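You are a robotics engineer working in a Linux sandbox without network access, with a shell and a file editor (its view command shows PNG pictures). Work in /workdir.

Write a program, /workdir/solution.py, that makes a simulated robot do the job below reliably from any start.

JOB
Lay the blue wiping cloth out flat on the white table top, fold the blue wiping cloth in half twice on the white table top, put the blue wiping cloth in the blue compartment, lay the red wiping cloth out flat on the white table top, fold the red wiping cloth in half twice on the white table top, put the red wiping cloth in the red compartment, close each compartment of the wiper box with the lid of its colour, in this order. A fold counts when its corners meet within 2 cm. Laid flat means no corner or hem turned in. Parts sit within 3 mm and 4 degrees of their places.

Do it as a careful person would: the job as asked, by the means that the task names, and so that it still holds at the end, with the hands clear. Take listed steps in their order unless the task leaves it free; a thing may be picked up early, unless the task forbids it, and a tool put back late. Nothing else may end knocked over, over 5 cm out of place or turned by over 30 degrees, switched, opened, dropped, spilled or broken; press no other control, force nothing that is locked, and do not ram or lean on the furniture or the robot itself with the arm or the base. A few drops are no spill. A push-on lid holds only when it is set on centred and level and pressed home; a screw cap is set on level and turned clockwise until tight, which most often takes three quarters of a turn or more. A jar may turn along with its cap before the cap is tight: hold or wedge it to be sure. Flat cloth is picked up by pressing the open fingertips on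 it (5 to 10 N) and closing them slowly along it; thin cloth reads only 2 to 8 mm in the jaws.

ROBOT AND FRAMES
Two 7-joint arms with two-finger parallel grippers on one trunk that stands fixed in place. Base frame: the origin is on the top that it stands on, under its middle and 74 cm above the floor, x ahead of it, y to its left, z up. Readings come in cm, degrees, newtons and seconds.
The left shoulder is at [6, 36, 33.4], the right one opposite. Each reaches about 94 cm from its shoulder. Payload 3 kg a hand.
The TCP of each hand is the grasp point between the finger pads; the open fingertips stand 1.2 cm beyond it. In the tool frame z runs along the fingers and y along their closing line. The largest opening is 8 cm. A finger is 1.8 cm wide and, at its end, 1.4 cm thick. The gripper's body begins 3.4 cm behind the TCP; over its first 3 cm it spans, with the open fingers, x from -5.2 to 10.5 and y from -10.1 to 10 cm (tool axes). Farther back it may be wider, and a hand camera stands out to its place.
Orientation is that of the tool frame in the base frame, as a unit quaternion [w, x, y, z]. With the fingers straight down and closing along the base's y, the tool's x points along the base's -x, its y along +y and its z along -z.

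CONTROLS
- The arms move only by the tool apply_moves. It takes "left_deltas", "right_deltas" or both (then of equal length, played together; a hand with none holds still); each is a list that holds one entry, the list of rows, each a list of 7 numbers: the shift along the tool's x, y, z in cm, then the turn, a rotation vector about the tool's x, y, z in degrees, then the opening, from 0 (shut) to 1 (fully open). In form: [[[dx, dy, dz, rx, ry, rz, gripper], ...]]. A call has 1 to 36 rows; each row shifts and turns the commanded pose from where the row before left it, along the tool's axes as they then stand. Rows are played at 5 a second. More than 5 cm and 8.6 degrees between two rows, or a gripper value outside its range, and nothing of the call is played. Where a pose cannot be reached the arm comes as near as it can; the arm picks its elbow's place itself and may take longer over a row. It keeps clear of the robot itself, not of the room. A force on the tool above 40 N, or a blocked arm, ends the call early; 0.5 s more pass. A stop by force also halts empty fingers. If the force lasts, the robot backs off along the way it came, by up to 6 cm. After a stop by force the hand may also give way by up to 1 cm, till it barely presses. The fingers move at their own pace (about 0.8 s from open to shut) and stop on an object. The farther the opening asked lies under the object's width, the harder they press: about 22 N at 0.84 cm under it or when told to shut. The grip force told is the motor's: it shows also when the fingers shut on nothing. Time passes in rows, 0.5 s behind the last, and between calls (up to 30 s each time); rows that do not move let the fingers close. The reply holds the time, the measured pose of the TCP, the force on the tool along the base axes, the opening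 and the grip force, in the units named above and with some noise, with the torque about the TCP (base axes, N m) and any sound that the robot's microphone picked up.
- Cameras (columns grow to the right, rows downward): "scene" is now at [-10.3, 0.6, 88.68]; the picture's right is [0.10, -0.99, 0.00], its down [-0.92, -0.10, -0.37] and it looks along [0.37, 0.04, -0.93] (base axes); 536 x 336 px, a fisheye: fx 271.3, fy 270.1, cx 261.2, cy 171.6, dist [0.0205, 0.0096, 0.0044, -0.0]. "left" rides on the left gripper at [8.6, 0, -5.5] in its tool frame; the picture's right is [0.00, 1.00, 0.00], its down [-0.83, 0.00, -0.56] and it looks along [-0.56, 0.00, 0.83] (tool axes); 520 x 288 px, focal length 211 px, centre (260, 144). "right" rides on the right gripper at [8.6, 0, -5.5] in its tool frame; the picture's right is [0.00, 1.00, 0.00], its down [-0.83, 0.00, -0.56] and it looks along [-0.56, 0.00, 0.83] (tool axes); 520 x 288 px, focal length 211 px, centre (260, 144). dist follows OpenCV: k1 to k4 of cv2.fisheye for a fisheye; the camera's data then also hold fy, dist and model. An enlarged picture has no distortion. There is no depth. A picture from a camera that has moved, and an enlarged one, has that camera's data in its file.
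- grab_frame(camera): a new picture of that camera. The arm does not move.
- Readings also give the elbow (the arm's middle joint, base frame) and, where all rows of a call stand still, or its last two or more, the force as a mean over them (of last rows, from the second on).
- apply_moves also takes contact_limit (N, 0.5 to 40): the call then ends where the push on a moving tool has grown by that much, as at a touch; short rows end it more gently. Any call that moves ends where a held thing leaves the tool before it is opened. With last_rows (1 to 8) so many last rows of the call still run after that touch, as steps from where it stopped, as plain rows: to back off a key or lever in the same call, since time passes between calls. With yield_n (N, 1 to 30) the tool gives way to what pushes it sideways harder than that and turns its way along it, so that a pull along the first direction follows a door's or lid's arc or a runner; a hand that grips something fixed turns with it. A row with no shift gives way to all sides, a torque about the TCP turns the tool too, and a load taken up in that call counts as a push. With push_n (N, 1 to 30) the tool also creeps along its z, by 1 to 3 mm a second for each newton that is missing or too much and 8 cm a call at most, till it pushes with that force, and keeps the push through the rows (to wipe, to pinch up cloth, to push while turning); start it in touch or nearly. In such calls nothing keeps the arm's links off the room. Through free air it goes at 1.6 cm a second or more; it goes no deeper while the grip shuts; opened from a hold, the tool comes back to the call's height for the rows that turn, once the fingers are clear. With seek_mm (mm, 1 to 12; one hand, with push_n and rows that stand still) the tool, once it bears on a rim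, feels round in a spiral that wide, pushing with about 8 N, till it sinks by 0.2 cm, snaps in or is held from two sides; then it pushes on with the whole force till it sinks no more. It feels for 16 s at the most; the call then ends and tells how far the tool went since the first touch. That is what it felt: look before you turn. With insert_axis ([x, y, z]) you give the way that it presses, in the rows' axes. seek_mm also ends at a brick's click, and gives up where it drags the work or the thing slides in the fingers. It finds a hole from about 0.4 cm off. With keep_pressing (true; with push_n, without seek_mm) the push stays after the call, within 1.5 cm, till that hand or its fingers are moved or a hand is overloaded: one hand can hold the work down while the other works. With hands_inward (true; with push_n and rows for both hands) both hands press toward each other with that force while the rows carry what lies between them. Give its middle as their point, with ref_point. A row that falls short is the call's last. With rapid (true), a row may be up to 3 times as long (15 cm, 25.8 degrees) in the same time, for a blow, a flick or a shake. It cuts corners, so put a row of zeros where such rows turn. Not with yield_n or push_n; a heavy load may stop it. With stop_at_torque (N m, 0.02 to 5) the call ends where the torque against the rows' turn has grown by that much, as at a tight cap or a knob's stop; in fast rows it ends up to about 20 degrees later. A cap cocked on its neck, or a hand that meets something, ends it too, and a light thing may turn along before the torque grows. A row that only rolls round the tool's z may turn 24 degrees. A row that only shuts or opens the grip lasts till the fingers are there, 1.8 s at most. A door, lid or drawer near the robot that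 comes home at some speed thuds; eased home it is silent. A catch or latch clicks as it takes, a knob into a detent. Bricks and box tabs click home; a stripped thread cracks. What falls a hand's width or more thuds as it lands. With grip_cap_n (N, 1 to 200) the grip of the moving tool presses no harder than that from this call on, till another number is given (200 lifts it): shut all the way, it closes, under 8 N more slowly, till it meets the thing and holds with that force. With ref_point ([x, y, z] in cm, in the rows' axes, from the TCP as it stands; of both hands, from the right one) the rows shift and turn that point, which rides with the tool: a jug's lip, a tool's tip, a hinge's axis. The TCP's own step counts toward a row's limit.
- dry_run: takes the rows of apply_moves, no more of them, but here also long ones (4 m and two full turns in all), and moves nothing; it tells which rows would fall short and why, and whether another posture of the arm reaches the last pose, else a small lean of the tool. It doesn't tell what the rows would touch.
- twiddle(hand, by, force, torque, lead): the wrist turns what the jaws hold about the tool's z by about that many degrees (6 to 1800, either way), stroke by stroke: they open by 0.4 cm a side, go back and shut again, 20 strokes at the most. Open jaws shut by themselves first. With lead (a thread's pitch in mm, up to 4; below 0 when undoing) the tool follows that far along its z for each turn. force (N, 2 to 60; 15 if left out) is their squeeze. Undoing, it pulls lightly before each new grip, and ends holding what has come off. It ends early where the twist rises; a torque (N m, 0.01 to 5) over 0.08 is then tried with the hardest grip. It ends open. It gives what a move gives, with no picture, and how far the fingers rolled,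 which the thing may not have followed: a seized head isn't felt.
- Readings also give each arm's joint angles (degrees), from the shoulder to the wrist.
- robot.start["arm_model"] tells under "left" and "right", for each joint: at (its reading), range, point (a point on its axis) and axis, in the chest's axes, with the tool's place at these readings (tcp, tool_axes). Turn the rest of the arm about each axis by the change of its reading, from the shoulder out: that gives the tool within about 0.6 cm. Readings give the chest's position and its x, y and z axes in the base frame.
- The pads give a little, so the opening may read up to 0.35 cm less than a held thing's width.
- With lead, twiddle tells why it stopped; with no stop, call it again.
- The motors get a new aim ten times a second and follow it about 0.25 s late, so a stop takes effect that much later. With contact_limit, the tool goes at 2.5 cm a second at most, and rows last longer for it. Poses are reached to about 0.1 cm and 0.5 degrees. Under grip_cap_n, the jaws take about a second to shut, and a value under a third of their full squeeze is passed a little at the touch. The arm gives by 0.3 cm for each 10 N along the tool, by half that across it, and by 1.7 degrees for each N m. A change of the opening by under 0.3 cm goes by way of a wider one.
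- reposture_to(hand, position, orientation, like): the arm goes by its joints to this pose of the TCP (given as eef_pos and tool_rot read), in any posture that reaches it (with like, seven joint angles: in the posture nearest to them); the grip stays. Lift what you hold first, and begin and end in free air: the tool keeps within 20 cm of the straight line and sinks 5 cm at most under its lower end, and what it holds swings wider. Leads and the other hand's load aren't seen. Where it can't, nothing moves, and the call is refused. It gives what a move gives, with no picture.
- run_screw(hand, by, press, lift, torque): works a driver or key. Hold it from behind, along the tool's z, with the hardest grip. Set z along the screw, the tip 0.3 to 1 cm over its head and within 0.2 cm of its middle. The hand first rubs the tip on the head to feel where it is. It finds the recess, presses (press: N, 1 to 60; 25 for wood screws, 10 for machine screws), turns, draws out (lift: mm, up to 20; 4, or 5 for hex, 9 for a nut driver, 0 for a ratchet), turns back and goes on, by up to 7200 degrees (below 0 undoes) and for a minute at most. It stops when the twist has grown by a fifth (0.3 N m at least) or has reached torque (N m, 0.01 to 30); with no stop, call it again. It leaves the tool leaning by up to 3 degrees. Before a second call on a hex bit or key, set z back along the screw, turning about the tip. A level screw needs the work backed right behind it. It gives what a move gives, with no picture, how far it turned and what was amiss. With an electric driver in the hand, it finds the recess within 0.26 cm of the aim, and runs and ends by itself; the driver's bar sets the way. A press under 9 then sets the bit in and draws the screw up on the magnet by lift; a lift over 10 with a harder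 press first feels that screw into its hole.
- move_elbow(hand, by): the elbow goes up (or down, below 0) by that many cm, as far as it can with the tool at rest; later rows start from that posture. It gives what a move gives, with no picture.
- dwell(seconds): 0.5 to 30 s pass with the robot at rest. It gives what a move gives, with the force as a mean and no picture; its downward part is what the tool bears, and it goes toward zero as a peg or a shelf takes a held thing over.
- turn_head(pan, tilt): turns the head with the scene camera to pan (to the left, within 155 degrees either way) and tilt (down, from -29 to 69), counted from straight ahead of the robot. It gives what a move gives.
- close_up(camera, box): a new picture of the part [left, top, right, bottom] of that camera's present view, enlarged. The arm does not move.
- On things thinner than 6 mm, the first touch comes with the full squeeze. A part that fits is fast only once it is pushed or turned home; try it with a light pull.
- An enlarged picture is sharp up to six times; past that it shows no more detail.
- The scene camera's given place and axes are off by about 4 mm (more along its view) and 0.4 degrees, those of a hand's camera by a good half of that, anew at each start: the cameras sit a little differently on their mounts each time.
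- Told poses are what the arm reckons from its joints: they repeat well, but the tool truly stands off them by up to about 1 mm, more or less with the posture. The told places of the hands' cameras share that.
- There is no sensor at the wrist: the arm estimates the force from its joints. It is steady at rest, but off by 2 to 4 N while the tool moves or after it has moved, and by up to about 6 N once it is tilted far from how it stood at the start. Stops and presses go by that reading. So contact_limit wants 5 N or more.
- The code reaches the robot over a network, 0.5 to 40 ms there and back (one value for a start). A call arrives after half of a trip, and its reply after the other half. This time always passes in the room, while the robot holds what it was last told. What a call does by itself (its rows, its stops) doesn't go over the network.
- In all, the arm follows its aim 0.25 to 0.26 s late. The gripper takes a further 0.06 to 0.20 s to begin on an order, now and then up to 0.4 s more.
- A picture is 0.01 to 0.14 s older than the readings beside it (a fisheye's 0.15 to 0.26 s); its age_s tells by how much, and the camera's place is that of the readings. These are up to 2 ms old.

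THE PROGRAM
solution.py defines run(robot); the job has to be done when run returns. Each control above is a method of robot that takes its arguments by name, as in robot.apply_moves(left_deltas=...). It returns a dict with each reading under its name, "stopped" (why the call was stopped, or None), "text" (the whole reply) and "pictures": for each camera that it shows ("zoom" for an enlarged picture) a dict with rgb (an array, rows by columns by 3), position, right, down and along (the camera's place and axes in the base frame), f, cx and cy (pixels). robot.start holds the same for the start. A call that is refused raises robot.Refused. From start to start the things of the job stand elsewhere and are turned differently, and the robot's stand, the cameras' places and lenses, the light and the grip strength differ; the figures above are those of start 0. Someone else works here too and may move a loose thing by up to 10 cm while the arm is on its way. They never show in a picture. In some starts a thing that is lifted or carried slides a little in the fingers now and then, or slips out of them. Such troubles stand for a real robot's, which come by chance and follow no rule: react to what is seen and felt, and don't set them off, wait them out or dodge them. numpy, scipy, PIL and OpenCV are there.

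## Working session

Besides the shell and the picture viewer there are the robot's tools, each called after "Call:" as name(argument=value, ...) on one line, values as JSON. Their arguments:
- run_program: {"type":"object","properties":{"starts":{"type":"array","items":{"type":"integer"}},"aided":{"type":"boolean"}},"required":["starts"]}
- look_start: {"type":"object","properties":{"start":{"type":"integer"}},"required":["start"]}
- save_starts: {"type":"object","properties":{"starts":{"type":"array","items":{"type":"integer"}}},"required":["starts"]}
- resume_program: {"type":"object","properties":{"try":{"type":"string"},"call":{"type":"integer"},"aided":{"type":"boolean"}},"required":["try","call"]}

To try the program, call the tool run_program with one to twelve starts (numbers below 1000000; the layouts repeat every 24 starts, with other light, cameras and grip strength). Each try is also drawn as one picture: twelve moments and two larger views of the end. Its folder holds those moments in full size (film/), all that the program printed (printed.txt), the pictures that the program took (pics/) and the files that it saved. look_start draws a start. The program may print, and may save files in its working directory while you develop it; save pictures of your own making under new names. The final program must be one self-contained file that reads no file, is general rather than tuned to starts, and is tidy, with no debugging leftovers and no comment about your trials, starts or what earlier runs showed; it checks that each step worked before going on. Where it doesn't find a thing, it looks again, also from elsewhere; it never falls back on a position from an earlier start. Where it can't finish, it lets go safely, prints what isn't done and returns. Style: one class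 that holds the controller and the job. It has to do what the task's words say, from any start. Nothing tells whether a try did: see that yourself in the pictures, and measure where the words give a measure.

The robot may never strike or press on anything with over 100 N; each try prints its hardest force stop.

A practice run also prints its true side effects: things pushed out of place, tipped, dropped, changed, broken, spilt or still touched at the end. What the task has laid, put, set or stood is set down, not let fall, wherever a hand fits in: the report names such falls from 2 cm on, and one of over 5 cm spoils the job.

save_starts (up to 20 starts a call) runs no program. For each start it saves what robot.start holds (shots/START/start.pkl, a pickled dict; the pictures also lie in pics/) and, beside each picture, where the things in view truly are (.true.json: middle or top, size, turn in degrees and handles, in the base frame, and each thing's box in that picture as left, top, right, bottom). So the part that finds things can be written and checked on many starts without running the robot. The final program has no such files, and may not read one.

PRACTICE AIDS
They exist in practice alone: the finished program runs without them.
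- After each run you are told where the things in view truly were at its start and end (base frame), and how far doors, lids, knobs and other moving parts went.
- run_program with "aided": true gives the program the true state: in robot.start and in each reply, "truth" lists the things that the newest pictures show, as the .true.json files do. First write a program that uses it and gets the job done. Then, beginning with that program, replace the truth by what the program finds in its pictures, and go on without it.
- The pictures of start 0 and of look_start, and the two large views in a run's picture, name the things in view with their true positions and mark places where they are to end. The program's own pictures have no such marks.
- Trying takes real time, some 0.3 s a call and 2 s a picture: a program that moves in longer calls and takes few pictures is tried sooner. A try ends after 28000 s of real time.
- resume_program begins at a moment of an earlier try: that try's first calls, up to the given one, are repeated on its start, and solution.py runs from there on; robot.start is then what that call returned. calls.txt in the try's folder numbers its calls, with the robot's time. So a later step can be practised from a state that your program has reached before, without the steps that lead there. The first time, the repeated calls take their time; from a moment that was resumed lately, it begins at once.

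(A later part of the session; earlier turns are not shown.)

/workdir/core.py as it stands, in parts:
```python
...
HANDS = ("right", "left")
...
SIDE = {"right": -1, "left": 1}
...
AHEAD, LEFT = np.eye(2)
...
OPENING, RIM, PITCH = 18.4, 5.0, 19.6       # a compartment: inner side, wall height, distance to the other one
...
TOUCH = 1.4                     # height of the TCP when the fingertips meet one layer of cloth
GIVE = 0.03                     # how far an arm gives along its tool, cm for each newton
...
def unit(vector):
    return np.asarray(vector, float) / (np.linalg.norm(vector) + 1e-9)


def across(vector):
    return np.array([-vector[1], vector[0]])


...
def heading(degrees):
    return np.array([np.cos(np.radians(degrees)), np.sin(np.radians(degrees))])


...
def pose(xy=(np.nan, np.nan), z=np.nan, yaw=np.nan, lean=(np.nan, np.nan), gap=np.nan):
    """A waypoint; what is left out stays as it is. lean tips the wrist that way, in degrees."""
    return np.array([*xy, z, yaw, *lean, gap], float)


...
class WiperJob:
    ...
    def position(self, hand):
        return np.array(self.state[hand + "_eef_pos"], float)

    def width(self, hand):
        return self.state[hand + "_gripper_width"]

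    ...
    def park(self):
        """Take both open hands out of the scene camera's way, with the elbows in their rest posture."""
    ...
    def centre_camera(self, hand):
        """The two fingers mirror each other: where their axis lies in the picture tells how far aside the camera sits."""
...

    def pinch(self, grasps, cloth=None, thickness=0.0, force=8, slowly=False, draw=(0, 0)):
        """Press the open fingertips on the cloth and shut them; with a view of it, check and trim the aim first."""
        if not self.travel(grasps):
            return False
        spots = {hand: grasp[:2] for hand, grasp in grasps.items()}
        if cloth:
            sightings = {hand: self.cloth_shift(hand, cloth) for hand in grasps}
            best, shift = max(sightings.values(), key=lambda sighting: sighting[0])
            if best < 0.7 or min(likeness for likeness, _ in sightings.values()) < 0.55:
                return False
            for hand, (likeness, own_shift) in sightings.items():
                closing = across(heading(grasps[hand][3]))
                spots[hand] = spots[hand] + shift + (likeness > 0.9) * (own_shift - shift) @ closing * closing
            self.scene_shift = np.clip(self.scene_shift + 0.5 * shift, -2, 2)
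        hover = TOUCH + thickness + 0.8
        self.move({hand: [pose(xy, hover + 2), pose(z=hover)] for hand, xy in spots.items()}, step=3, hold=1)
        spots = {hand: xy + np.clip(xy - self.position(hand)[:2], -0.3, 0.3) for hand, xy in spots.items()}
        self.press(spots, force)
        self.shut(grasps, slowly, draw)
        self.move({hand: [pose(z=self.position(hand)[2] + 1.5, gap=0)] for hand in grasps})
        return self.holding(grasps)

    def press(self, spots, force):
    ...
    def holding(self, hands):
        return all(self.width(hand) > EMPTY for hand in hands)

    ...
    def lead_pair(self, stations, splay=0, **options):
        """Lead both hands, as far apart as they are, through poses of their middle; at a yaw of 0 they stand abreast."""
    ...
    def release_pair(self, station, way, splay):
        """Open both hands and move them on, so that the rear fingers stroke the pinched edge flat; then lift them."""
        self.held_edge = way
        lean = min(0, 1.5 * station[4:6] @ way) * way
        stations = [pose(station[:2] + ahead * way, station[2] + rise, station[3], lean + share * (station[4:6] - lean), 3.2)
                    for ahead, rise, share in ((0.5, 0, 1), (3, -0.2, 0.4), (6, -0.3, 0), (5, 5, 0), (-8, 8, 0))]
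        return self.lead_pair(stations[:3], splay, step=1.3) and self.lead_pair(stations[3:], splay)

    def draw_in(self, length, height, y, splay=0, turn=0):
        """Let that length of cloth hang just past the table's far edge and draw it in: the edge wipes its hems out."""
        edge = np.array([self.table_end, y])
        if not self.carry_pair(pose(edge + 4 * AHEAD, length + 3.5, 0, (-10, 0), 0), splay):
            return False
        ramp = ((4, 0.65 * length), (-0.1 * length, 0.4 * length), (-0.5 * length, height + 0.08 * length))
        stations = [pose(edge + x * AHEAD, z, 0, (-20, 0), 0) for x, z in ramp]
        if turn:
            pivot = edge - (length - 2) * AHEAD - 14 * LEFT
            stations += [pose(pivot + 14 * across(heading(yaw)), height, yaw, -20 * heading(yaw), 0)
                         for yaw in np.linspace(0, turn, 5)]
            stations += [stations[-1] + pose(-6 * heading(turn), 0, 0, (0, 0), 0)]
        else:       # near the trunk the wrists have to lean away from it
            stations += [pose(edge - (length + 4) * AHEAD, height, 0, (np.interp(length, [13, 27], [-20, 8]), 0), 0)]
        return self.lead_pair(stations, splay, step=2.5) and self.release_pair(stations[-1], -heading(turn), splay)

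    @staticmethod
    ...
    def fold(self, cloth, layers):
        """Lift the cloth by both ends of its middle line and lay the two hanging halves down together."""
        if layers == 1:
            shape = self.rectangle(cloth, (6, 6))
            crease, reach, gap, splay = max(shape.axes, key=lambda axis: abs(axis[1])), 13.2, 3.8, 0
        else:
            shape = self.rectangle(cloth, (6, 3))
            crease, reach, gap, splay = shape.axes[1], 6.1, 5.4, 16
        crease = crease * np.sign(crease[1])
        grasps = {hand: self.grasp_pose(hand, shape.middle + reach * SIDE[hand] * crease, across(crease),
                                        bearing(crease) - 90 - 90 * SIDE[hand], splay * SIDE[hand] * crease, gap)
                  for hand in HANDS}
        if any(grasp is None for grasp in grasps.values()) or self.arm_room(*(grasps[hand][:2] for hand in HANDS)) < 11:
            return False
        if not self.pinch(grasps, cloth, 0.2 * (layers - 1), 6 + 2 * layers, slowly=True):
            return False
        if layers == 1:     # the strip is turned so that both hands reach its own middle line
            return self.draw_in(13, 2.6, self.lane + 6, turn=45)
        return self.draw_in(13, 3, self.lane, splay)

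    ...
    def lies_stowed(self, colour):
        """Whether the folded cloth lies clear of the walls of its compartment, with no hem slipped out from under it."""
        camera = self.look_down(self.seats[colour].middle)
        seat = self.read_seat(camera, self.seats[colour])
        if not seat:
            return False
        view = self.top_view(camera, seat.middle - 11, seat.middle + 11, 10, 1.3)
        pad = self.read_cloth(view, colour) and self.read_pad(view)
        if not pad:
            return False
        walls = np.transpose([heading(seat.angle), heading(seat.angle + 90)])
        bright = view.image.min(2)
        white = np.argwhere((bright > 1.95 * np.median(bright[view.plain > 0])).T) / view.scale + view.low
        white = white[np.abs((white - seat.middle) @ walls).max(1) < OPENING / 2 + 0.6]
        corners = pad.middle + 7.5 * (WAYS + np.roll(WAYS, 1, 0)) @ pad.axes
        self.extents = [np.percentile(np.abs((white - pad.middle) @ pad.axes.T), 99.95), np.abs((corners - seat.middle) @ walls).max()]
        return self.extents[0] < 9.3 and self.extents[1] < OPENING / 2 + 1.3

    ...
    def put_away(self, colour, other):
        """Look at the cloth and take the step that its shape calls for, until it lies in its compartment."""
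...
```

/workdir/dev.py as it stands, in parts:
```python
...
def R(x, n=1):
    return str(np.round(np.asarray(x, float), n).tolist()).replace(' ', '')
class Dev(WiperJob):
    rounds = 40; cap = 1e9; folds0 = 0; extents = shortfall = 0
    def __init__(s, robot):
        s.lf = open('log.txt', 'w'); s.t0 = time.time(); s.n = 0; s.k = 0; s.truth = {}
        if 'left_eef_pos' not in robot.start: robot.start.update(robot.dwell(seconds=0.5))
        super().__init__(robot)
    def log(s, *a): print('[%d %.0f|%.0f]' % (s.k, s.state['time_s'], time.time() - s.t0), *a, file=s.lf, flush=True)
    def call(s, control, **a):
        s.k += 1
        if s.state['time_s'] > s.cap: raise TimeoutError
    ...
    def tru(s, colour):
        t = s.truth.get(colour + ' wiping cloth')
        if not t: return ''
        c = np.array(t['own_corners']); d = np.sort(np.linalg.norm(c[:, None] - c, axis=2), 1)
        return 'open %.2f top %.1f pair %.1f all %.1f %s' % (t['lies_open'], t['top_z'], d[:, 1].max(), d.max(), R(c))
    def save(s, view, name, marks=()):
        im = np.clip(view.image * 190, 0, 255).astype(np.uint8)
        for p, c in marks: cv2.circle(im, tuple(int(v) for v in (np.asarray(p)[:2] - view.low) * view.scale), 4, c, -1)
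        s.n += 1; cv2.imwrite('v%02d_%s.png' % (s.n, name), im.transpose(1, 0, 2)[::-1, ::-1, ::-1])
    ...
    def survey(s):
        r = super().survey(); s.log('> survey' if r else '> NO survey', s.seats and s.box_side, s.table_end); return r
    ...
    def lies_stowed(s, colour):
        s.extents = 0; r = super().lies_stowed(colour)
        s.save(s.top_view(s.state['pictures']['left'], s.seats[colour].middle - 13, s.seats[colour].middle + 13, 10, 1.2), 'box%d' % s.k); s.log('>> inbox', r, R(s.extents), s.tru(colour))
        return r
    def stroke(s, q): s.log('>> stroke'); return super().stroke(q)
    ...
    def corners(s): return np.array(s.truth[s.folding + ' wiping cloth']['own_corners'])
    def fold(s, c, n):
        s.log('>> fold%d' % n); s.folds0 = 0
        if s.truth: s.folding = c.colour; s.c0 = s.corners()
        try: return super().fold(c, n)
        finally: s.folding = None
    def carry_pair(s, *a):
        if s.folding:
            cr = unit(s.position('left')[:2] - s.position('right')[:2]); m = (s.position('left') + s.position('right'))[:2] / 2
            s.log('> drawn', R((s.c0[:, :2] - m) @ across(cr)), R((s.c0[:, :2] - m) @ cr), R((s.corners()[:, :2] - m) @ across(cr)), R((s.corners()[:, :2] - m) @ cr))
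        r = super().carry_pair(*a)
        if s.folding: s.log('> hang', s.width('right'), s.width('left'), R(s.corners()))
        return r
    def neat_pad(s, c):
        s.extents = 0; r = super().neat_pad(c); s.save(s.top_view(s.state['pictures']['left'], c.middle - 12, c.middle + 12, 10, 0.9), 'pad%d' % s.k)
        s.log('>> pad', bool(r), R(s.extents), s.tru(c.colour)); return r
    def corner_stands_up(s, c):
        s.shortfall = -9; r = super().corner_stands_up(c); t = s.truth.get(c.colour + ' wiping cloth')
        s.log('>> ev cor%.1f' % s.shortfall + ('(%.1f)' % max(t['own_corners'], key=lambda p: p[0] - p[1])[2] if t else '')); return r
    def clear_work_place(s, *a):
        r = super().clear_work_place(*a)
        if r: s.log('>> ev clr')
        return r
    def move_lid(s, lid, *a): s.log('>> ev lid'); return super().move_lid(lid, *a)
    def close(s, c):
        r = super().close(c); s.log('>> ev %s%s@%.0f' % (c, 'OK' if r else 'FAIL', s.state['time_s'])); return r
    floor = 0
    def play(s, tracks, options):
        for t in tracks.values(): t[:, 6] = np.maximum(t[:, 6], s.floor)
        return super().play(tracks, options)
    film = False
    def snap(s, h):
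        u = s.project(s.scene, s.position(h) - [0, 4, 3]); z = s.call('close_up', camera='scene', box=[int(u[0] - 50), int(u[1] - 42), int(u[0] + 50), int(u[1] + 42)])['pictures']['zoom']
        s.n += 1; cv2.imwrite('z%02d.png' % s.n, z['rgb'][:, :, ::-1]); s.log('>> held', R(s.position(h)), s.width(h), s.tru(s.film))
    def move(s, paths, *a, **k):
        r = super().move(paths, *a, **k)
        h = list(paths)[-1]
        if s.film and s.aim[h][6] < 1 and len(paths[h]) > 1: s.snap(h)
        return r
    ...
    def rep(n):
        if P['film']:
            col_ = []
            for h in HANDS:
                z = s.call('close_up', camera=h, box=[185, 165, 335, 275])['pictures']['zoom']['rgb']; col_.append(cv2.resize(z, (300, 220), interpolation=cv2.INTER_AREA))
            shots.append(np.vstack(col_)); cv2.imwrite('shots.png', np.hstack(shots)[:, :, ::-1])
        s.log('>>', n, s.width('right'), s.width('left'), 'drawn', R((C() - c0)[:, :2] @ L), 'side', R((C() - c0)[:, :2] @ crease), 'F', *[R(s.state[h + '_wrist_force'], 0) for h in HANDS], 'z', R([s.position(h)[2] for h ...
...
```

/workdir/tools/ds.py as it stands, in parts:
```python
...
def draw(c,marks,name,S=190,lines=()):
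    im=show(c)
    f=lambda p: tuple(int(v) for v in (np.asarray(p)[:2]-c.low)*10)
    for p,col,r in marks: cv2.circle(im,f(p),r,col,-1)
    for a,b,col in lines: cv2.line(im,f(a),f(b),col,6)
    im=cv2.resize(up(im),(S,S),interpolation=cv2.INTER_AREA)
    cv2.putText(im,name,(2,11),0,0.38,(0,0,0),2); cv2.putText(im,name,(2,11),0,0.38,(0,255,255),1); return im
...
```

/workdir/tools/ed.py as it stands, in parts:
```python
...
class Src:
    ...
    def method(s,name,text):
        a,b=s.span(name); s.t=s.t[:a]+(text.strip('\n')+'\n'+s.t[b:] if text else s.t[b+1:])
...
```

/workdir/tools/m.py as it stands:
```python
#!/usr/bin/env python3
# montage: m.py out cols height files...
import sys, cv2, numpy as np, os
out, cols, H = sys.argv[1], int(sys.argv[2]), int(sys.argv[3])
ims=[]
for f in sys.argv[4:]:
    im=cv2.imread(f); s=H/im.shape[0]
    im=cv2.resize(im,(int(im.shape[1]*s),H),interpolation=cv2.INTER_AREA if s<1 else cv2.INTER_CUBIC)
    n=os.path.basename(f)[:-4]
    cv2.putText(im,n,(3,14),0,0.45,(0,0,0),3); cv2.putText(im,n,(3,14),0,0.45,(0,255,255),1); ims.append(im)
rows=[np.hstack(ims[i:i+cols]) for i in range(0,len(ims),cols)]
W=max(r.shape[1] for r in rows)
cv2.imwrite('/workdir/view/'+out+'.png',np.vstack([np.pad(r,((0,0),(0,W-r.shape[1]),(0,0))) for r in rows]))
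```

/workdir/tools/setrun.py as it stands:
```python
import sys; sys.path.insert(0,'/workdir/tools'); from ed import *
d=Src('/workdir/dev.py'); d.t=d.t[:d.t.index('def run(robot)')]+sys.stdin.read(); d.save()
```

```bash
cd /workdir && cp core.py old/core_046.py && python3 - <<'EOF'
import sys; sys.path.insert(0,'tools'); from ed import *
s=Src()
s.rep('''        hover = TOUCH + thickness + 0.8
        self.move({hand: [pose(xy, hover + 2), pose(z=hover)] for hand, xy in spots.items()}, step=3, hold=1)
        spots = {hand: xy + np.clip(xy - self.position(hand)[:2], -0.3, 0.3) for hand, xy in spots.items()}
        self.press(spots, force)
        self.shut(grasps, slowly, draw)
''','''        hover = TOUCH + thickness + 0.8
        self.move({hand: [pose(xy, hover + 2), pose(z=hover)] for hand, xy in spots.items()}, step=3, hold=1)
        self.press(spots, TOUCH + thickness, force)
        self.shut(grasps, ease, slowly, draw)
        if ease:
            self.move({hand: [pose(z=self.position(hand)[2] + 0.1)] for hand in grasps})
            self.shut(grasps, 0, slowly)
''')
s.rep('''force=8, slowly=False, draw=(0, 0)):
        """Press the open fingertips on the cloth and shut them; with a view of it, check and trim the aim first."""''',
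'''force=8, slowly=False, draw=(0, 0), ease=0):
        """Press the open fingertips on the cloth and shut them; with a view of it, check and trim the aim first.

        The jaws do the last bit, ease, without pressing: then no more cloth slips in under either finger.
        """''')
s.method('press','''
    def press(self, spots, height, force):
        """Lower hands that hover over these spots to that height, and on until each bears with about that force."""
        def load(hand):
            give = self.position(hand)[2] - self.aim[hand][2]
            return (give / GIVE + self.state[hand + "_wrist_force"][2]) / 2

        for hand in spots:
            self.aim[hand][:3] = self.position(hand) - (0, 0, GIVE * max(0, self.state[hand + "_wrist_force"][2] - 4))
        wanted = {hand: force + np.clip(load(hand), -2, 2) for hand in spots}
        steps = {hand: self.aim[hand][2] - height if load(hand) < 5 else 0 for hand in spots}
        for _ in range(6):
            self.move({hand: [pose(xy, max(0.8, self.aim[hand][2] - steps[hand]))] for hand, xy in spots.items()}, step=0.3)
            steps = {hand: (wanted[hand] - load(hand)) * GIVE * 1.2 for hand in spots}
            if all(abs(step) < 0.08 for step in steps.values()):
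                break
''')
s.method('shut','''
    def shut(self, hands, gap, slowly, draw=(0, 0)):
        """Shut the jaws to that gap while the hands go on by draw. Rows at rest wait for the fingers, which is slower."""
        def strokes():
            return int(max(0, max(map(self.width, hands)) - gap) / (0.4 if any(draw) else 0.65)) + 1

        changes = {hand: pose(draw, 0 if slowly else 0.03, 0, (0, 0), gap - self.aim[hand][6]) for hand in hands}
        paths = {hand: self.aim[hand] + np.linspace(0, change, strokes() + 1) for hand, change in changes.items()}
        for _ in range(4):
            if self.move({hand: path[-strokes():] for hand, path in paths.items()}):
                break
            for path in paths.values():
                path[:, 2] += 0.05
''')
s.rep('''        if not self.carry_pair(pose(edge + 4 * AHEAD, length + 3.5, 0, (-10, 0), 0), splay):
            return False
''','''        above = pose(edge + 4 * AHEAD, length + 3.5, 0, (-10, 0), 0)
''')
s.rep('''        return self.lead_pair(stations, splay, step=2.5) and self.release_pair(stations[-1], -heading(turn), splay)
''','''        if self.carry_pair(above, splay) and self.lead_pair(stations, splay, step=2.5) and self.holding(HANDS):
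            return self.release_pair(stations[-1], -heading(turn), splay)
        # Whichever hand still has the cloth must haul all of it up, or it would slide off the table.
        inward = (self.table_end - 20 - (self.aim["left"][0] + self.aim["right"][0]) / 2) * AHEAD
        self.move({hand: [pose(self.aim[hand][:2] + inward, 36, lean=SIDE[hand] * splay * LEFT)] for hand in HANDS}, step=3)
        return False
''')
s.rep("crease, reach, gap, splay = shape.axes[1], 6.1, 5.4, 16","crease, reach, gap, splay = shape.axes[1], self.reach2, self.gap2, 16")
s.rep("6 + 2 * layers, slowly=True)","6 + 2 * layers, slowly=True, ease=self.ease * (layers - 1))")
s.save()
d=Src('/workdir/dev.py')
d.rep("extents = shortfall = 0","extents = shortfall = 0; ease = 2; gap2 = 5.4; reach2 = 6.1; accept = False; variants = None")
d.rep("""    floor = 0
    def play(s, tracks, options):
        for t in tracks.values(): t[:, 6] = np.maximum(t[:, 6], s.floor)
        return super().play(tracks, options)
""","")
d.rep("""        s.log('>> fold%d' % n); s.folds0 = 0
""","""        if n == 2 and s.variants: s.gap2, s.ease, s.reach2 = s.variants[np.random.default_rng().integers(len(s.variants))]
        s.log('>> fold%d' % n, *((s.gap2, s.ease, s.reach2) if n == 2 else ())); s.folds0 = 0
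""")
d.rep("s.log('>> pad', bool(r), R(s.extents), s.tru(c.colour)); return r","""s.log('>> pad', bool(r), R(s.extents), s.tru(c.colour))
        if not r and s.accept and np.max(s.extents) < 11 and np.max(s.extents) > 0: return s.last_pad
        return r
    def read_pad(s, v): s.last_pad = super().read_pad(v); return s.last_pad""")
d.rep("""s.log('>> inbox', r, R(s.extents), s.tru(colour))
        return r""","""s.log('>> inbox', r, R(s.extents), s.tru(colour))
        return r or s.accept""")
d.save()
EOF
python3 tools/setrun.py <<'EOF'
def run(robot):
    s = Dev(robot); s.park(); s.survey()
    for h in HANDS: s.centre_camera(h)
    s.folds0 = 1; s.rounds = 2; s.accept = True; s.put_away('blue', None)
EOF
```

```text
(no output)
```

Call:
resume_program(try="040_start3", call=97, aided=true)

```text
start 3: the program ran to its end; ended at 285 s after 41 calls; force stops 0; side effects: none; picture: runs/049_start3/film.png
truly, at the start (base frame, cm): blue wiping cloth middle [48.5, -15.3, 1.8], its own corners [[47.1, -16.9, 0.1], [41.3, -9.3, 3.0], [44.9, -18.1, 5.2], [58.4, -21.1, 0.1]], 25% lying open; white table top top [19.5, 11.0, 0.0], turned 90.0 degrees; blue compartment top [48.3, 39.0, 0.4], turned 90.0 degrees; red wiping cloth middle [22.5, -16.7, 1.5], its own corners [[23.2, -27.4, 0.1], [26.2, -18.1, 0.1], [31.3, -6.5, 0.1], [14.7, -11.4, 0.1]], 32% lying open; red compartment top [28.7, 39.0, 0.4], turned 90.0 degrees; blue lid middle [14.7, 65.6, 1.8], turned 129.0 degrees; red lid middle [48.7, 61.6, 1.8], turned 94.0 degrees
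truly, at the end (base frame, cm): blue wiping cloth middle [49.2, 38.8, 0.8], its own corners [[55.9, 31.5, 1.0], [55.8, 31.6, 1.6], [56.8, 32.6, 0.5], [56.0, 31.6, 0.5]], 26% lying open; white table top top [19.5, 11.0, 0.0], turned 90.0 degrees; blue compartment top [48.3, 39.0, 0.4], turned 90.0 degrees; red wiping cloth middle [47.6, -47.1, 2.2], its own corners [[45.8, -52.2, 0.1], [52.6, -44.9, 0.1], [56.3, -51.2, 0.5], [48.3, -45.9, 0.2]], 19% lying open; red compartment top [28.7, 39.0, 0.4], turned 90.0 degrees; blue lid middle [14.7, 65.6, 1.8], turned 129.0 degrees; red lid middle [48.7, 61.6, 1.8], turned 94.0 degrees; wiper box middle [38.5, 39.0, 2.5], turned 90.0 degrees
```

```bash
cd /workdir; grep '> ' runs/049_start3/log.txt | cut -c1-210
```

```text
[2 206|3] > survey 27.2 62.0
[5 206|5] > survey 27.2 62.0
[6 206|6] >> see v01 area 409 [18] (6, 3) lack 1.0 exc 0.6 open 0.51 top 0.8 pair 0.4 all 29.8 [[55.9,-9.6,0.5],[55.9,-9.4,0.7],[36.1,12.7,0.5],[36.3,12.4,0.4]]
[6 206|6] >> fold2 5.4 2 6.1
[8 210|11] > shift right [0.22,0.76] 0.99
[9 210|12] > shift left [0.58,1.14] 0.99
[16 231|64] >> pinch True r [36,-8,41] w0.33 l [45,0,-139] w0.81
[16 231|64] > drawn [-14.9,-14.8,14.9,14.6] [6.5,6.6,6.7,6.6] [-13.1,-12.9,11.6,12.3] [6.6,6.7,8.5,7.8]
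[17 235|75] > hang 0.33 0.54 [[67.5,3.0,1.6],[68.7,3.2,2.4],[66.8,4.2,2.8],[66.2,3.1,1.7]]
[23 250|104] > survey 27.2 62.0
[24 250|105] >> see v02 area 202 [9] (3, 3) lack 0.7 exc 0.4 open 0.27 top 1.7 pair 1.9 all 2.0 [[58.5,3.0,0.7],[58.3,3.1,1.1],[57.0,4.1,0.1],[58.6,3.0,0.1]]
[26 254|109] >> pad True [7.1,7.6,7.3,7.6] open 0.27 top 1.7 pair 1.9 all 2.0 [[58.5,3.0,0.7],[58.3,3.1,1.1],[57.0,4.1,0.1],[58.6,3.0,0.1]]
[28 258|112] >> seat [48.23,38.88,0.08,18.29] wiper box [38.5,39.0,2.5] yaw 90.0 tilt 0
[30 262|116] > shift left [0.04,-0.06] 0.99
[36 270|137] >> pinch True l [45,-4,90] w0.39
[41 285|190] >> seat [48.26,38.86,-0.02,18.32] wiper box [38.5,39.0,2.5] yaw 90.0 tilt 0
[41 285|190] >> inbox False [9.6,8.3] open 0.26 top 2.1 pair 1.3 all 1.8 [[55.9,31.5,1.0],[55.8,31.6,1.6],[56.8,32.6,0.5],[56.0,31.6,0.5]]
```

```bash
cd /workdir && sed -n 5,32p runs/049_start3/log.txt | cut -c1-130; ls runs/049_start3; python3 tools/m.py a 3 420 runs/049_start3/v0[234]*.png
```

```text
[6 206|6] >> see v01 area 409 [18] (6, 3) lack 1.0 exc 0.6 open 0.51 top 0.8 pair 0.4 all 29.8 [[55.9,-9.6,0.5],[55.9,-9.4,0.7],[3
[6 206|6] >> fold2 5.4 2 6.1
[7 210|10] app r [35.93,-8.06,10.13] F [-0.0,-1.0,0.0] w 5.4 q [48,6,-5,163,-0,-6,2]
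[7 210|10] app l [44.96,0.09,9.59] F [2.0,1.0,0.0] w 5.4 q [7,25,32,129,4,32,-106]
[8 210|11] > shift right [0.22,0.76] 0.99
[9 210|12] > shift left [0.58,1.14] 0.99
[10 212|14] app r [36.47,-6.89,2.51] F [-0.0,-1.0,1.0] w 5.4 q [46,25,-2,157,-1,-18,3]
[10 212|14] app l [45.56,1.27,2.01] F [2.0,-1.0,2.0] w 5.4 q [10,36,27,127,-1,25,-105]
[11 213|16] app r [36.54,-6.91,1.62] F [0.0,0.0,1.0] w 5.4 q [46,27,-2,156,-1,-19,3]
[11 213|16] app l [45.67,1.18,1.71] F [1.0,-0.0,5.0] w 5.4 q [10,36,26,127,-1,24,-105]
[12 214|19] app r [36.57,-6.89,1.58] F [-1.0,-1.0,9.0] w 5.4 q [46,27,-2,156,-1,-19,3]
[12 214|19] app l [45.71,1.16,1.67] F [0.0,-0.0,10.0] w 5.4 q [10,36,26,127,-1,24,-105]
[13 223|41] app r [36.61,-6.87,1.6] F [0.0,-0.0,7.0] w 1.83 q [45,27,-2,156,-1,-19,3]
[13 223|41] app l [45.74,1.19,1.65] F [2.0,-2.0,9.0] w 1.83 q [10,36,27,127,-1,24,-105]
[14 224|45] app r [36.58,-6.9,1.66] F [-1.0,-0.0,0.0] w 1.8 q [45,27,-2,156,-1,-19,3]
[14 224|45] app l [45.71,1.18,1.76] F [1.0,-2.0,1.0] w 1.92 q [10,36,27,127,-1,24,-105]
[15 231|61] app r [36.57,-6.9,1.66] F [-2.0,0.0,0.0] w 0.33 q [45,27,-2,156,-1,-19,3]
[15 231|61] app l [45.7,1.17,1.78] F [1.0,-2.0,1.0] w 0.81 q [10,36,27,127,-1,24,-105]
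[16 231|64] app r [36.55,-6.93,3.15] F [-1.0,-0.0,1.0] w 0.33 q [45,24,-2,157,-1,-17,3]
[16 231|64] app l [45.64,1.23,3.28] F [-0.0,-2.0,0.0] w 0.81 q [8,34,28,128,-0,25,-105]
[16 231|64] >> pinch True r [36,-8,41] w0.33 l [45,0,-139] w0.81
[16 231|64] > drawn [-14.9,-14.8,14.9,14.6] [6.5,6.6,6.7,6.6] [-13.1,-12.9,11.6,12.3] [6.6,6.7,8.5,7.8]
[17 235|75] app r [66.06,-9.93,16.33] F [-1.0,1.0,0.0] w 0.33 q [-21,35,44,115,-24,26,-55]
[17 235|75] app l [65.94,2.12,16.53] F [-1.0,-3.0,1.0] w 0.54 q [13,31,17,108,3,26,-67]
[17 235|75] > hang 0.33 0.54 [[67.5,3.0,1.6],[68.7,3.2,2.4],[66.8,4.2,2.8],[66.2,3.1,1.7]]
[18 238|90] app r [44.97,-9.87,2.98] F [-0.0,-1.0,-1.0] w 0.33 q [43,31,-15,150,-23,-28,-35]
[18 238|90] app l [44.96,2.28,2.97] F [2.0,-2.0,-2.0] w 0.54 q [42,32,0,144,5,-22,-53]
[19 240|94] app r [39.04,-9.8,2.72] F [1.0,-0.0,-1.0] w 3.24 q [-8,30,28,150,-52,-2,-21]
calls.txt
film
film.png
log.txt
pics
printed.txt
solution.py
v01_c6.png
v02_c24.png
v03_pad26.png
v04_box41.png
```

View /workdir/view/a.png

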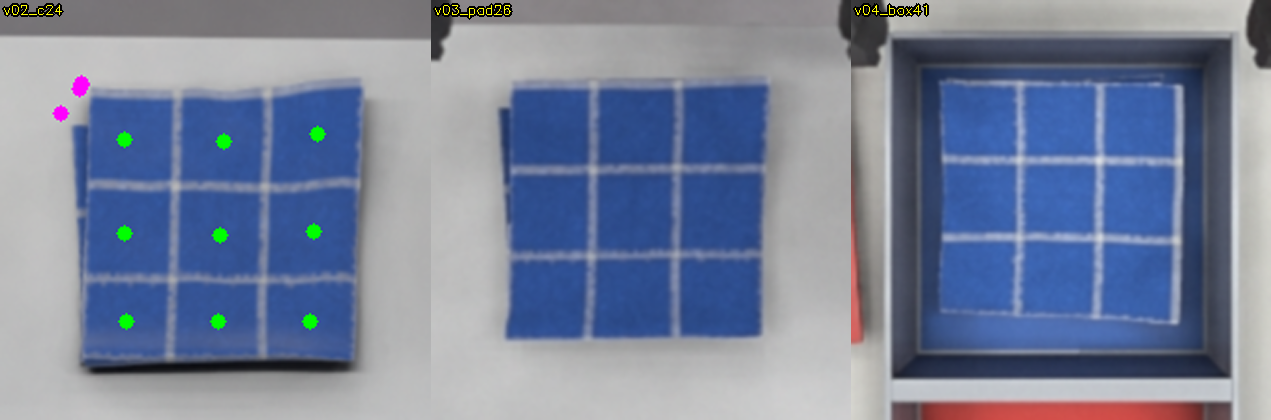

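```bash
cd /workdir && python3 - <<'EOF'
import sys; sys.path.insert(0,'tools'); from ed import *
d=Src('/workdir/dev.py')
d.rep("    def carry_pair(s, *a):","""    stages = (); shots = None
    def shut(s, hands, gap, *a):
        if not s.folding: return super().shut(hands, gap, *a)
        for g in [v for v in s.stages if gap < v < s.aim['left'][6]] + [gap]:
            super().shut(hands, g, *a)
            cr = unit(s.position('left')[:2] - s.position('right')[:2]); o = np.argsort(s.c0[:, :2] @ across(cr)); D = (s.corners() - s.c0)[o, :2]
            s.log('> shut', g, s.width('right'), s.width('left'), 'drawn', R(D @ across(cr)), 'side', R(D @ cr))
            if s.stages:
                s.shots = (s.shots or []) + [np.vstack([cv2.resize(s.call('close_up', camera=h, box=[195, 170, 325, 275])['pictures']['zoom']['rgb'], (300, 242), interpolation=cv2.INTER_AREA) for h in HANDS])]
                cv2.imwrite('shots.png', np.hstack(s.shots)[:, :, ::-1])
    def carry_pair(s, *a):""")
d.save()
EOF
python3 tools/setrun.py <<'EOF'
def run(robot):
    s = Dev(robot); s.park(); s.survey()
    for h in HANDS: s.centre_camera(h)
    s.stages = (4.1, 3, 1.4, 0.9); s.draw_in = lambda *a: s.log('> lifted', R(s.corners() - s.c0))
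    s.folds0 = 1; s.rounds = 1; s.accept = True; s.put_away('blue', None)
EOF
```

```text
(no output)
```

Call:
resume_program(try="040_start3", call=97, aided=true)

```text
start 3: the program ran to its end; ended at 235 s after 32 calls; force stops 0; side effects: wiper blue is still touched; picture: runs/050_start3/film.png
truly, at the start (base frame, cm): blue wiping cloth middle [48.5, -15.3, 1.8], its own corners [[47.1, -16.9, 0.1], [41.3, -9.3, 3.0], [44.9, -18.1, 5.2], [58.4, -21.1, 0.1]], 25% lying open; white table top top [19.5, 11.0, 0.0], turned 90.0 degrees; blue compartment top [48.3, 39.0, 0.4], turned 90.0 degrees; red wiping cloth middle [22.5, -16.7, 1.5], its own corners [[23.2, -27.4, 0.1], [26.2, -18.1, 0.1], [31.3, -6.5, 0.1], [14.7, -11.4, 0.1]], 32% lying open; red compartment top [28.7, 39.0, 0.4], turned 90.0 degrees; blue lid middle [14.7, 65.6, 1.8], turned 129.0 degrees; red lid middle [48.7, 61.6, 1.8], turned 94.0 degrees
truly, at the end (base frame, cm): blue wiping cloth middle [41.2, -2.8, 0.6], its own corners [[54.8, -8.0, 0.5], [54.8, -7.9, 0.7], [38.0, 11.6, 0.6], [37.8, 11.5, 0.4]], 46% lying open; white table top top [19.5, 11.0, 0.0], turned 90.0 degrees; blue compartment top [48.3, 39.0, 0.4], turned 90.0 degrees; red wiping cloth middle [47.6, -47.1, 2.2], its own corners [[45.8, -52.2, 0.1], [52.6, -44.9, 0.1], [56.3, -51.2, 0.5], [48.3, -45.9, 0.2]], 19% lying open; red compartment top [28.7, 39.0, 0.4], turned 90.0 degrees; blue lid middle [14.7, 65.6, 1.8], turned 129.0 degrees; red lid middle [48.7, 61.6, 1.8], turned 94.0 degrees; wiper box middle [38.5, 39.0, 2.5], turned 90.0 degrees
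```

```bash
cd /workdir; grep '> ' runs/050_start3/log.txt | cut -c1-210
```

```text
[2 206|4] > survey 27.2 62.0
[5 206|7] > survey 27.2 62.0
[6 206|8] >> see v01 area 409 [18] (6, 3) lack 1.0 exc 0.6 open 0.51 top 0.8 pair 0.4 all 29.8 [[55.9,-9.6,0.5],[55.9,-9.4,0.7],[36.1,12.7,0.5],[36.3,12.4,0.4]]
[6 206|8] >> fold2 5.4 2 6.1
[8 210|14] > shift right [0.22,0.76] 0.99
[9 210|15] > shift left [0.62,1.16] 0.99
[13 217|38] > shut 4.1 4.05 4.05 drawn [0.5,0.5,-0.9,-0.9] side [0.0,-0.1,0.4,0.4]
[16 219|47] > shut 3 2.97 2.97 drawn [1.1,1.1,-1.4,-1.5] side [-0.1,-0.2,0.6,0.5]
[19 221|56] > shut 2 1.95 1.98 drawn [1.7,1.6,-1.9,-2.0] side [0.0,-0.1,0.6,0.5]
[23 227|74] > shut 1.4 1.44 1.38 drawn [1.5,1.3,-1.7,-2.1] side [0.1,-0.0,0.6,0.8]
[26 228|78] > shut 0.9 0.84 0.9 drawn [1.6,1.6,-1.4,-1.7] side [0.3,0.2,0.5,0.7]
[29 234|97] > shut 0 0.33 0.36 drawn [1.6,1.6,-1.5,-1.9] side [0.3,0.2,0.6,0.8]
[32 235|102] >> pinch True r [36,-8,41] w0.33 l [45,0,-139] w0.36
[32 235|102] > lifted [[-1.1,1.6,0.0],[-1.1,1.5,0.0],[1.9,-1.1,0.1],[1.5,-0.9,0.0]]
```

View /workdir/runs/050_start3/shots.png

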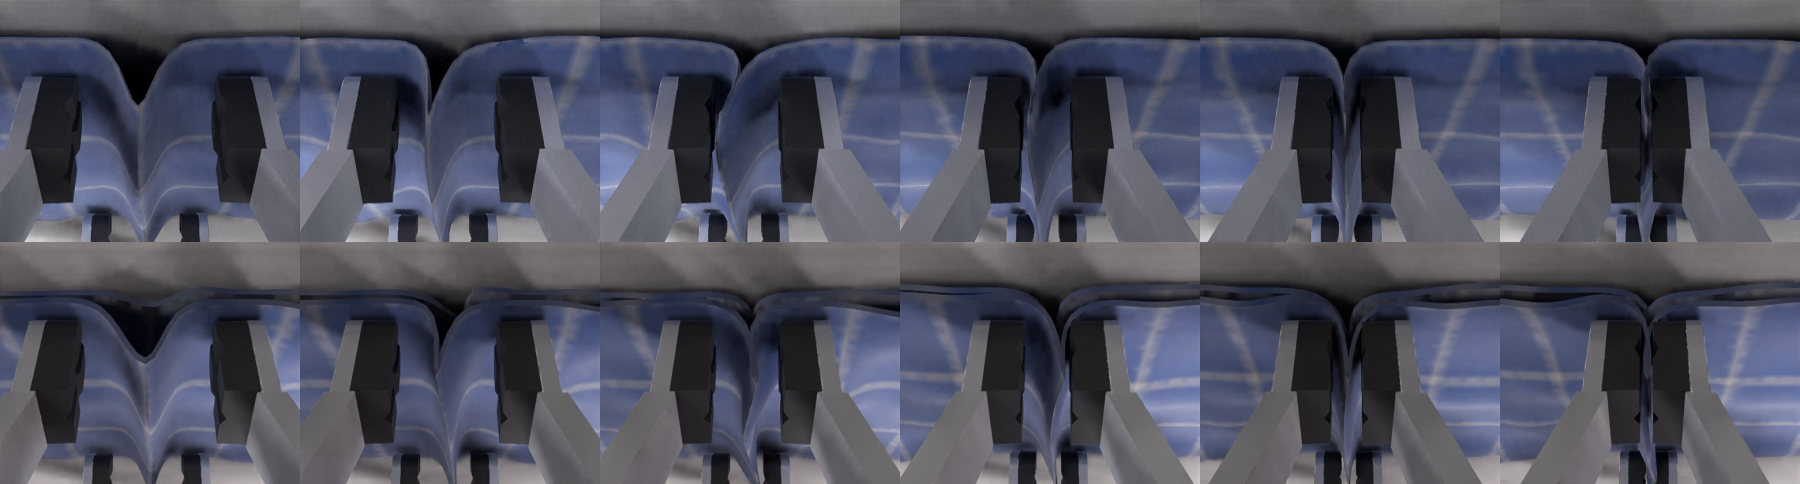

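```bash
cd /workdir && python3 - <<'EOF'
import sys; sys.path.insert(0,'tools'); from ed import *
s=Src()
s.rep('''            self.move({hand: [pose(z=self.position(hand)[2] + 0.1)] for hand in grasps})
            self.shut(grasps, 0, slowly)
''','''            self.move({hand: [pose(z=self.position(hand)[2] + self.up), pose(gap=ease / 2), pose(gap=0)] for hand in grasps})
''')
s.rep('''        white = white[np.abs((white - seat.middle) @ walls).max(1) < OPENING / 2 + 0.6]
''','''        from_wall = OPENING / 2 - np.abs((white - seat.middle) @ walls).max(1)
        white = white[(from_wall > -0.6) & (np.abs(from_wall - 0.3) > 0.35)]       # the foot of the walls is pale too
''')
s.save()
d=Src('/workdir/dev.py')
d.rep("ease = 2;","ease = 2; up = 0.5;")
d.rep("s.gap2, s.ease, s.reach2 = s.variants","s.gap2, s.ease, s.up = s.variants")
d.rep("(s.gap2, s.ease, s.reach2) if","(s.gap2, s.ease, s.up) if")
d.save()
EOF
python3 tools/setrun.py <<'EOF'
def run(robot):
    s = Dev(robot); s.cap = 760; s.accept = True; s.variants = [(5.4, 2, 0.1), (5.4, 2, 0.5)]
    try: s.run()
    except TimeoutError: pass
EOF
```

```text
(no output)
```

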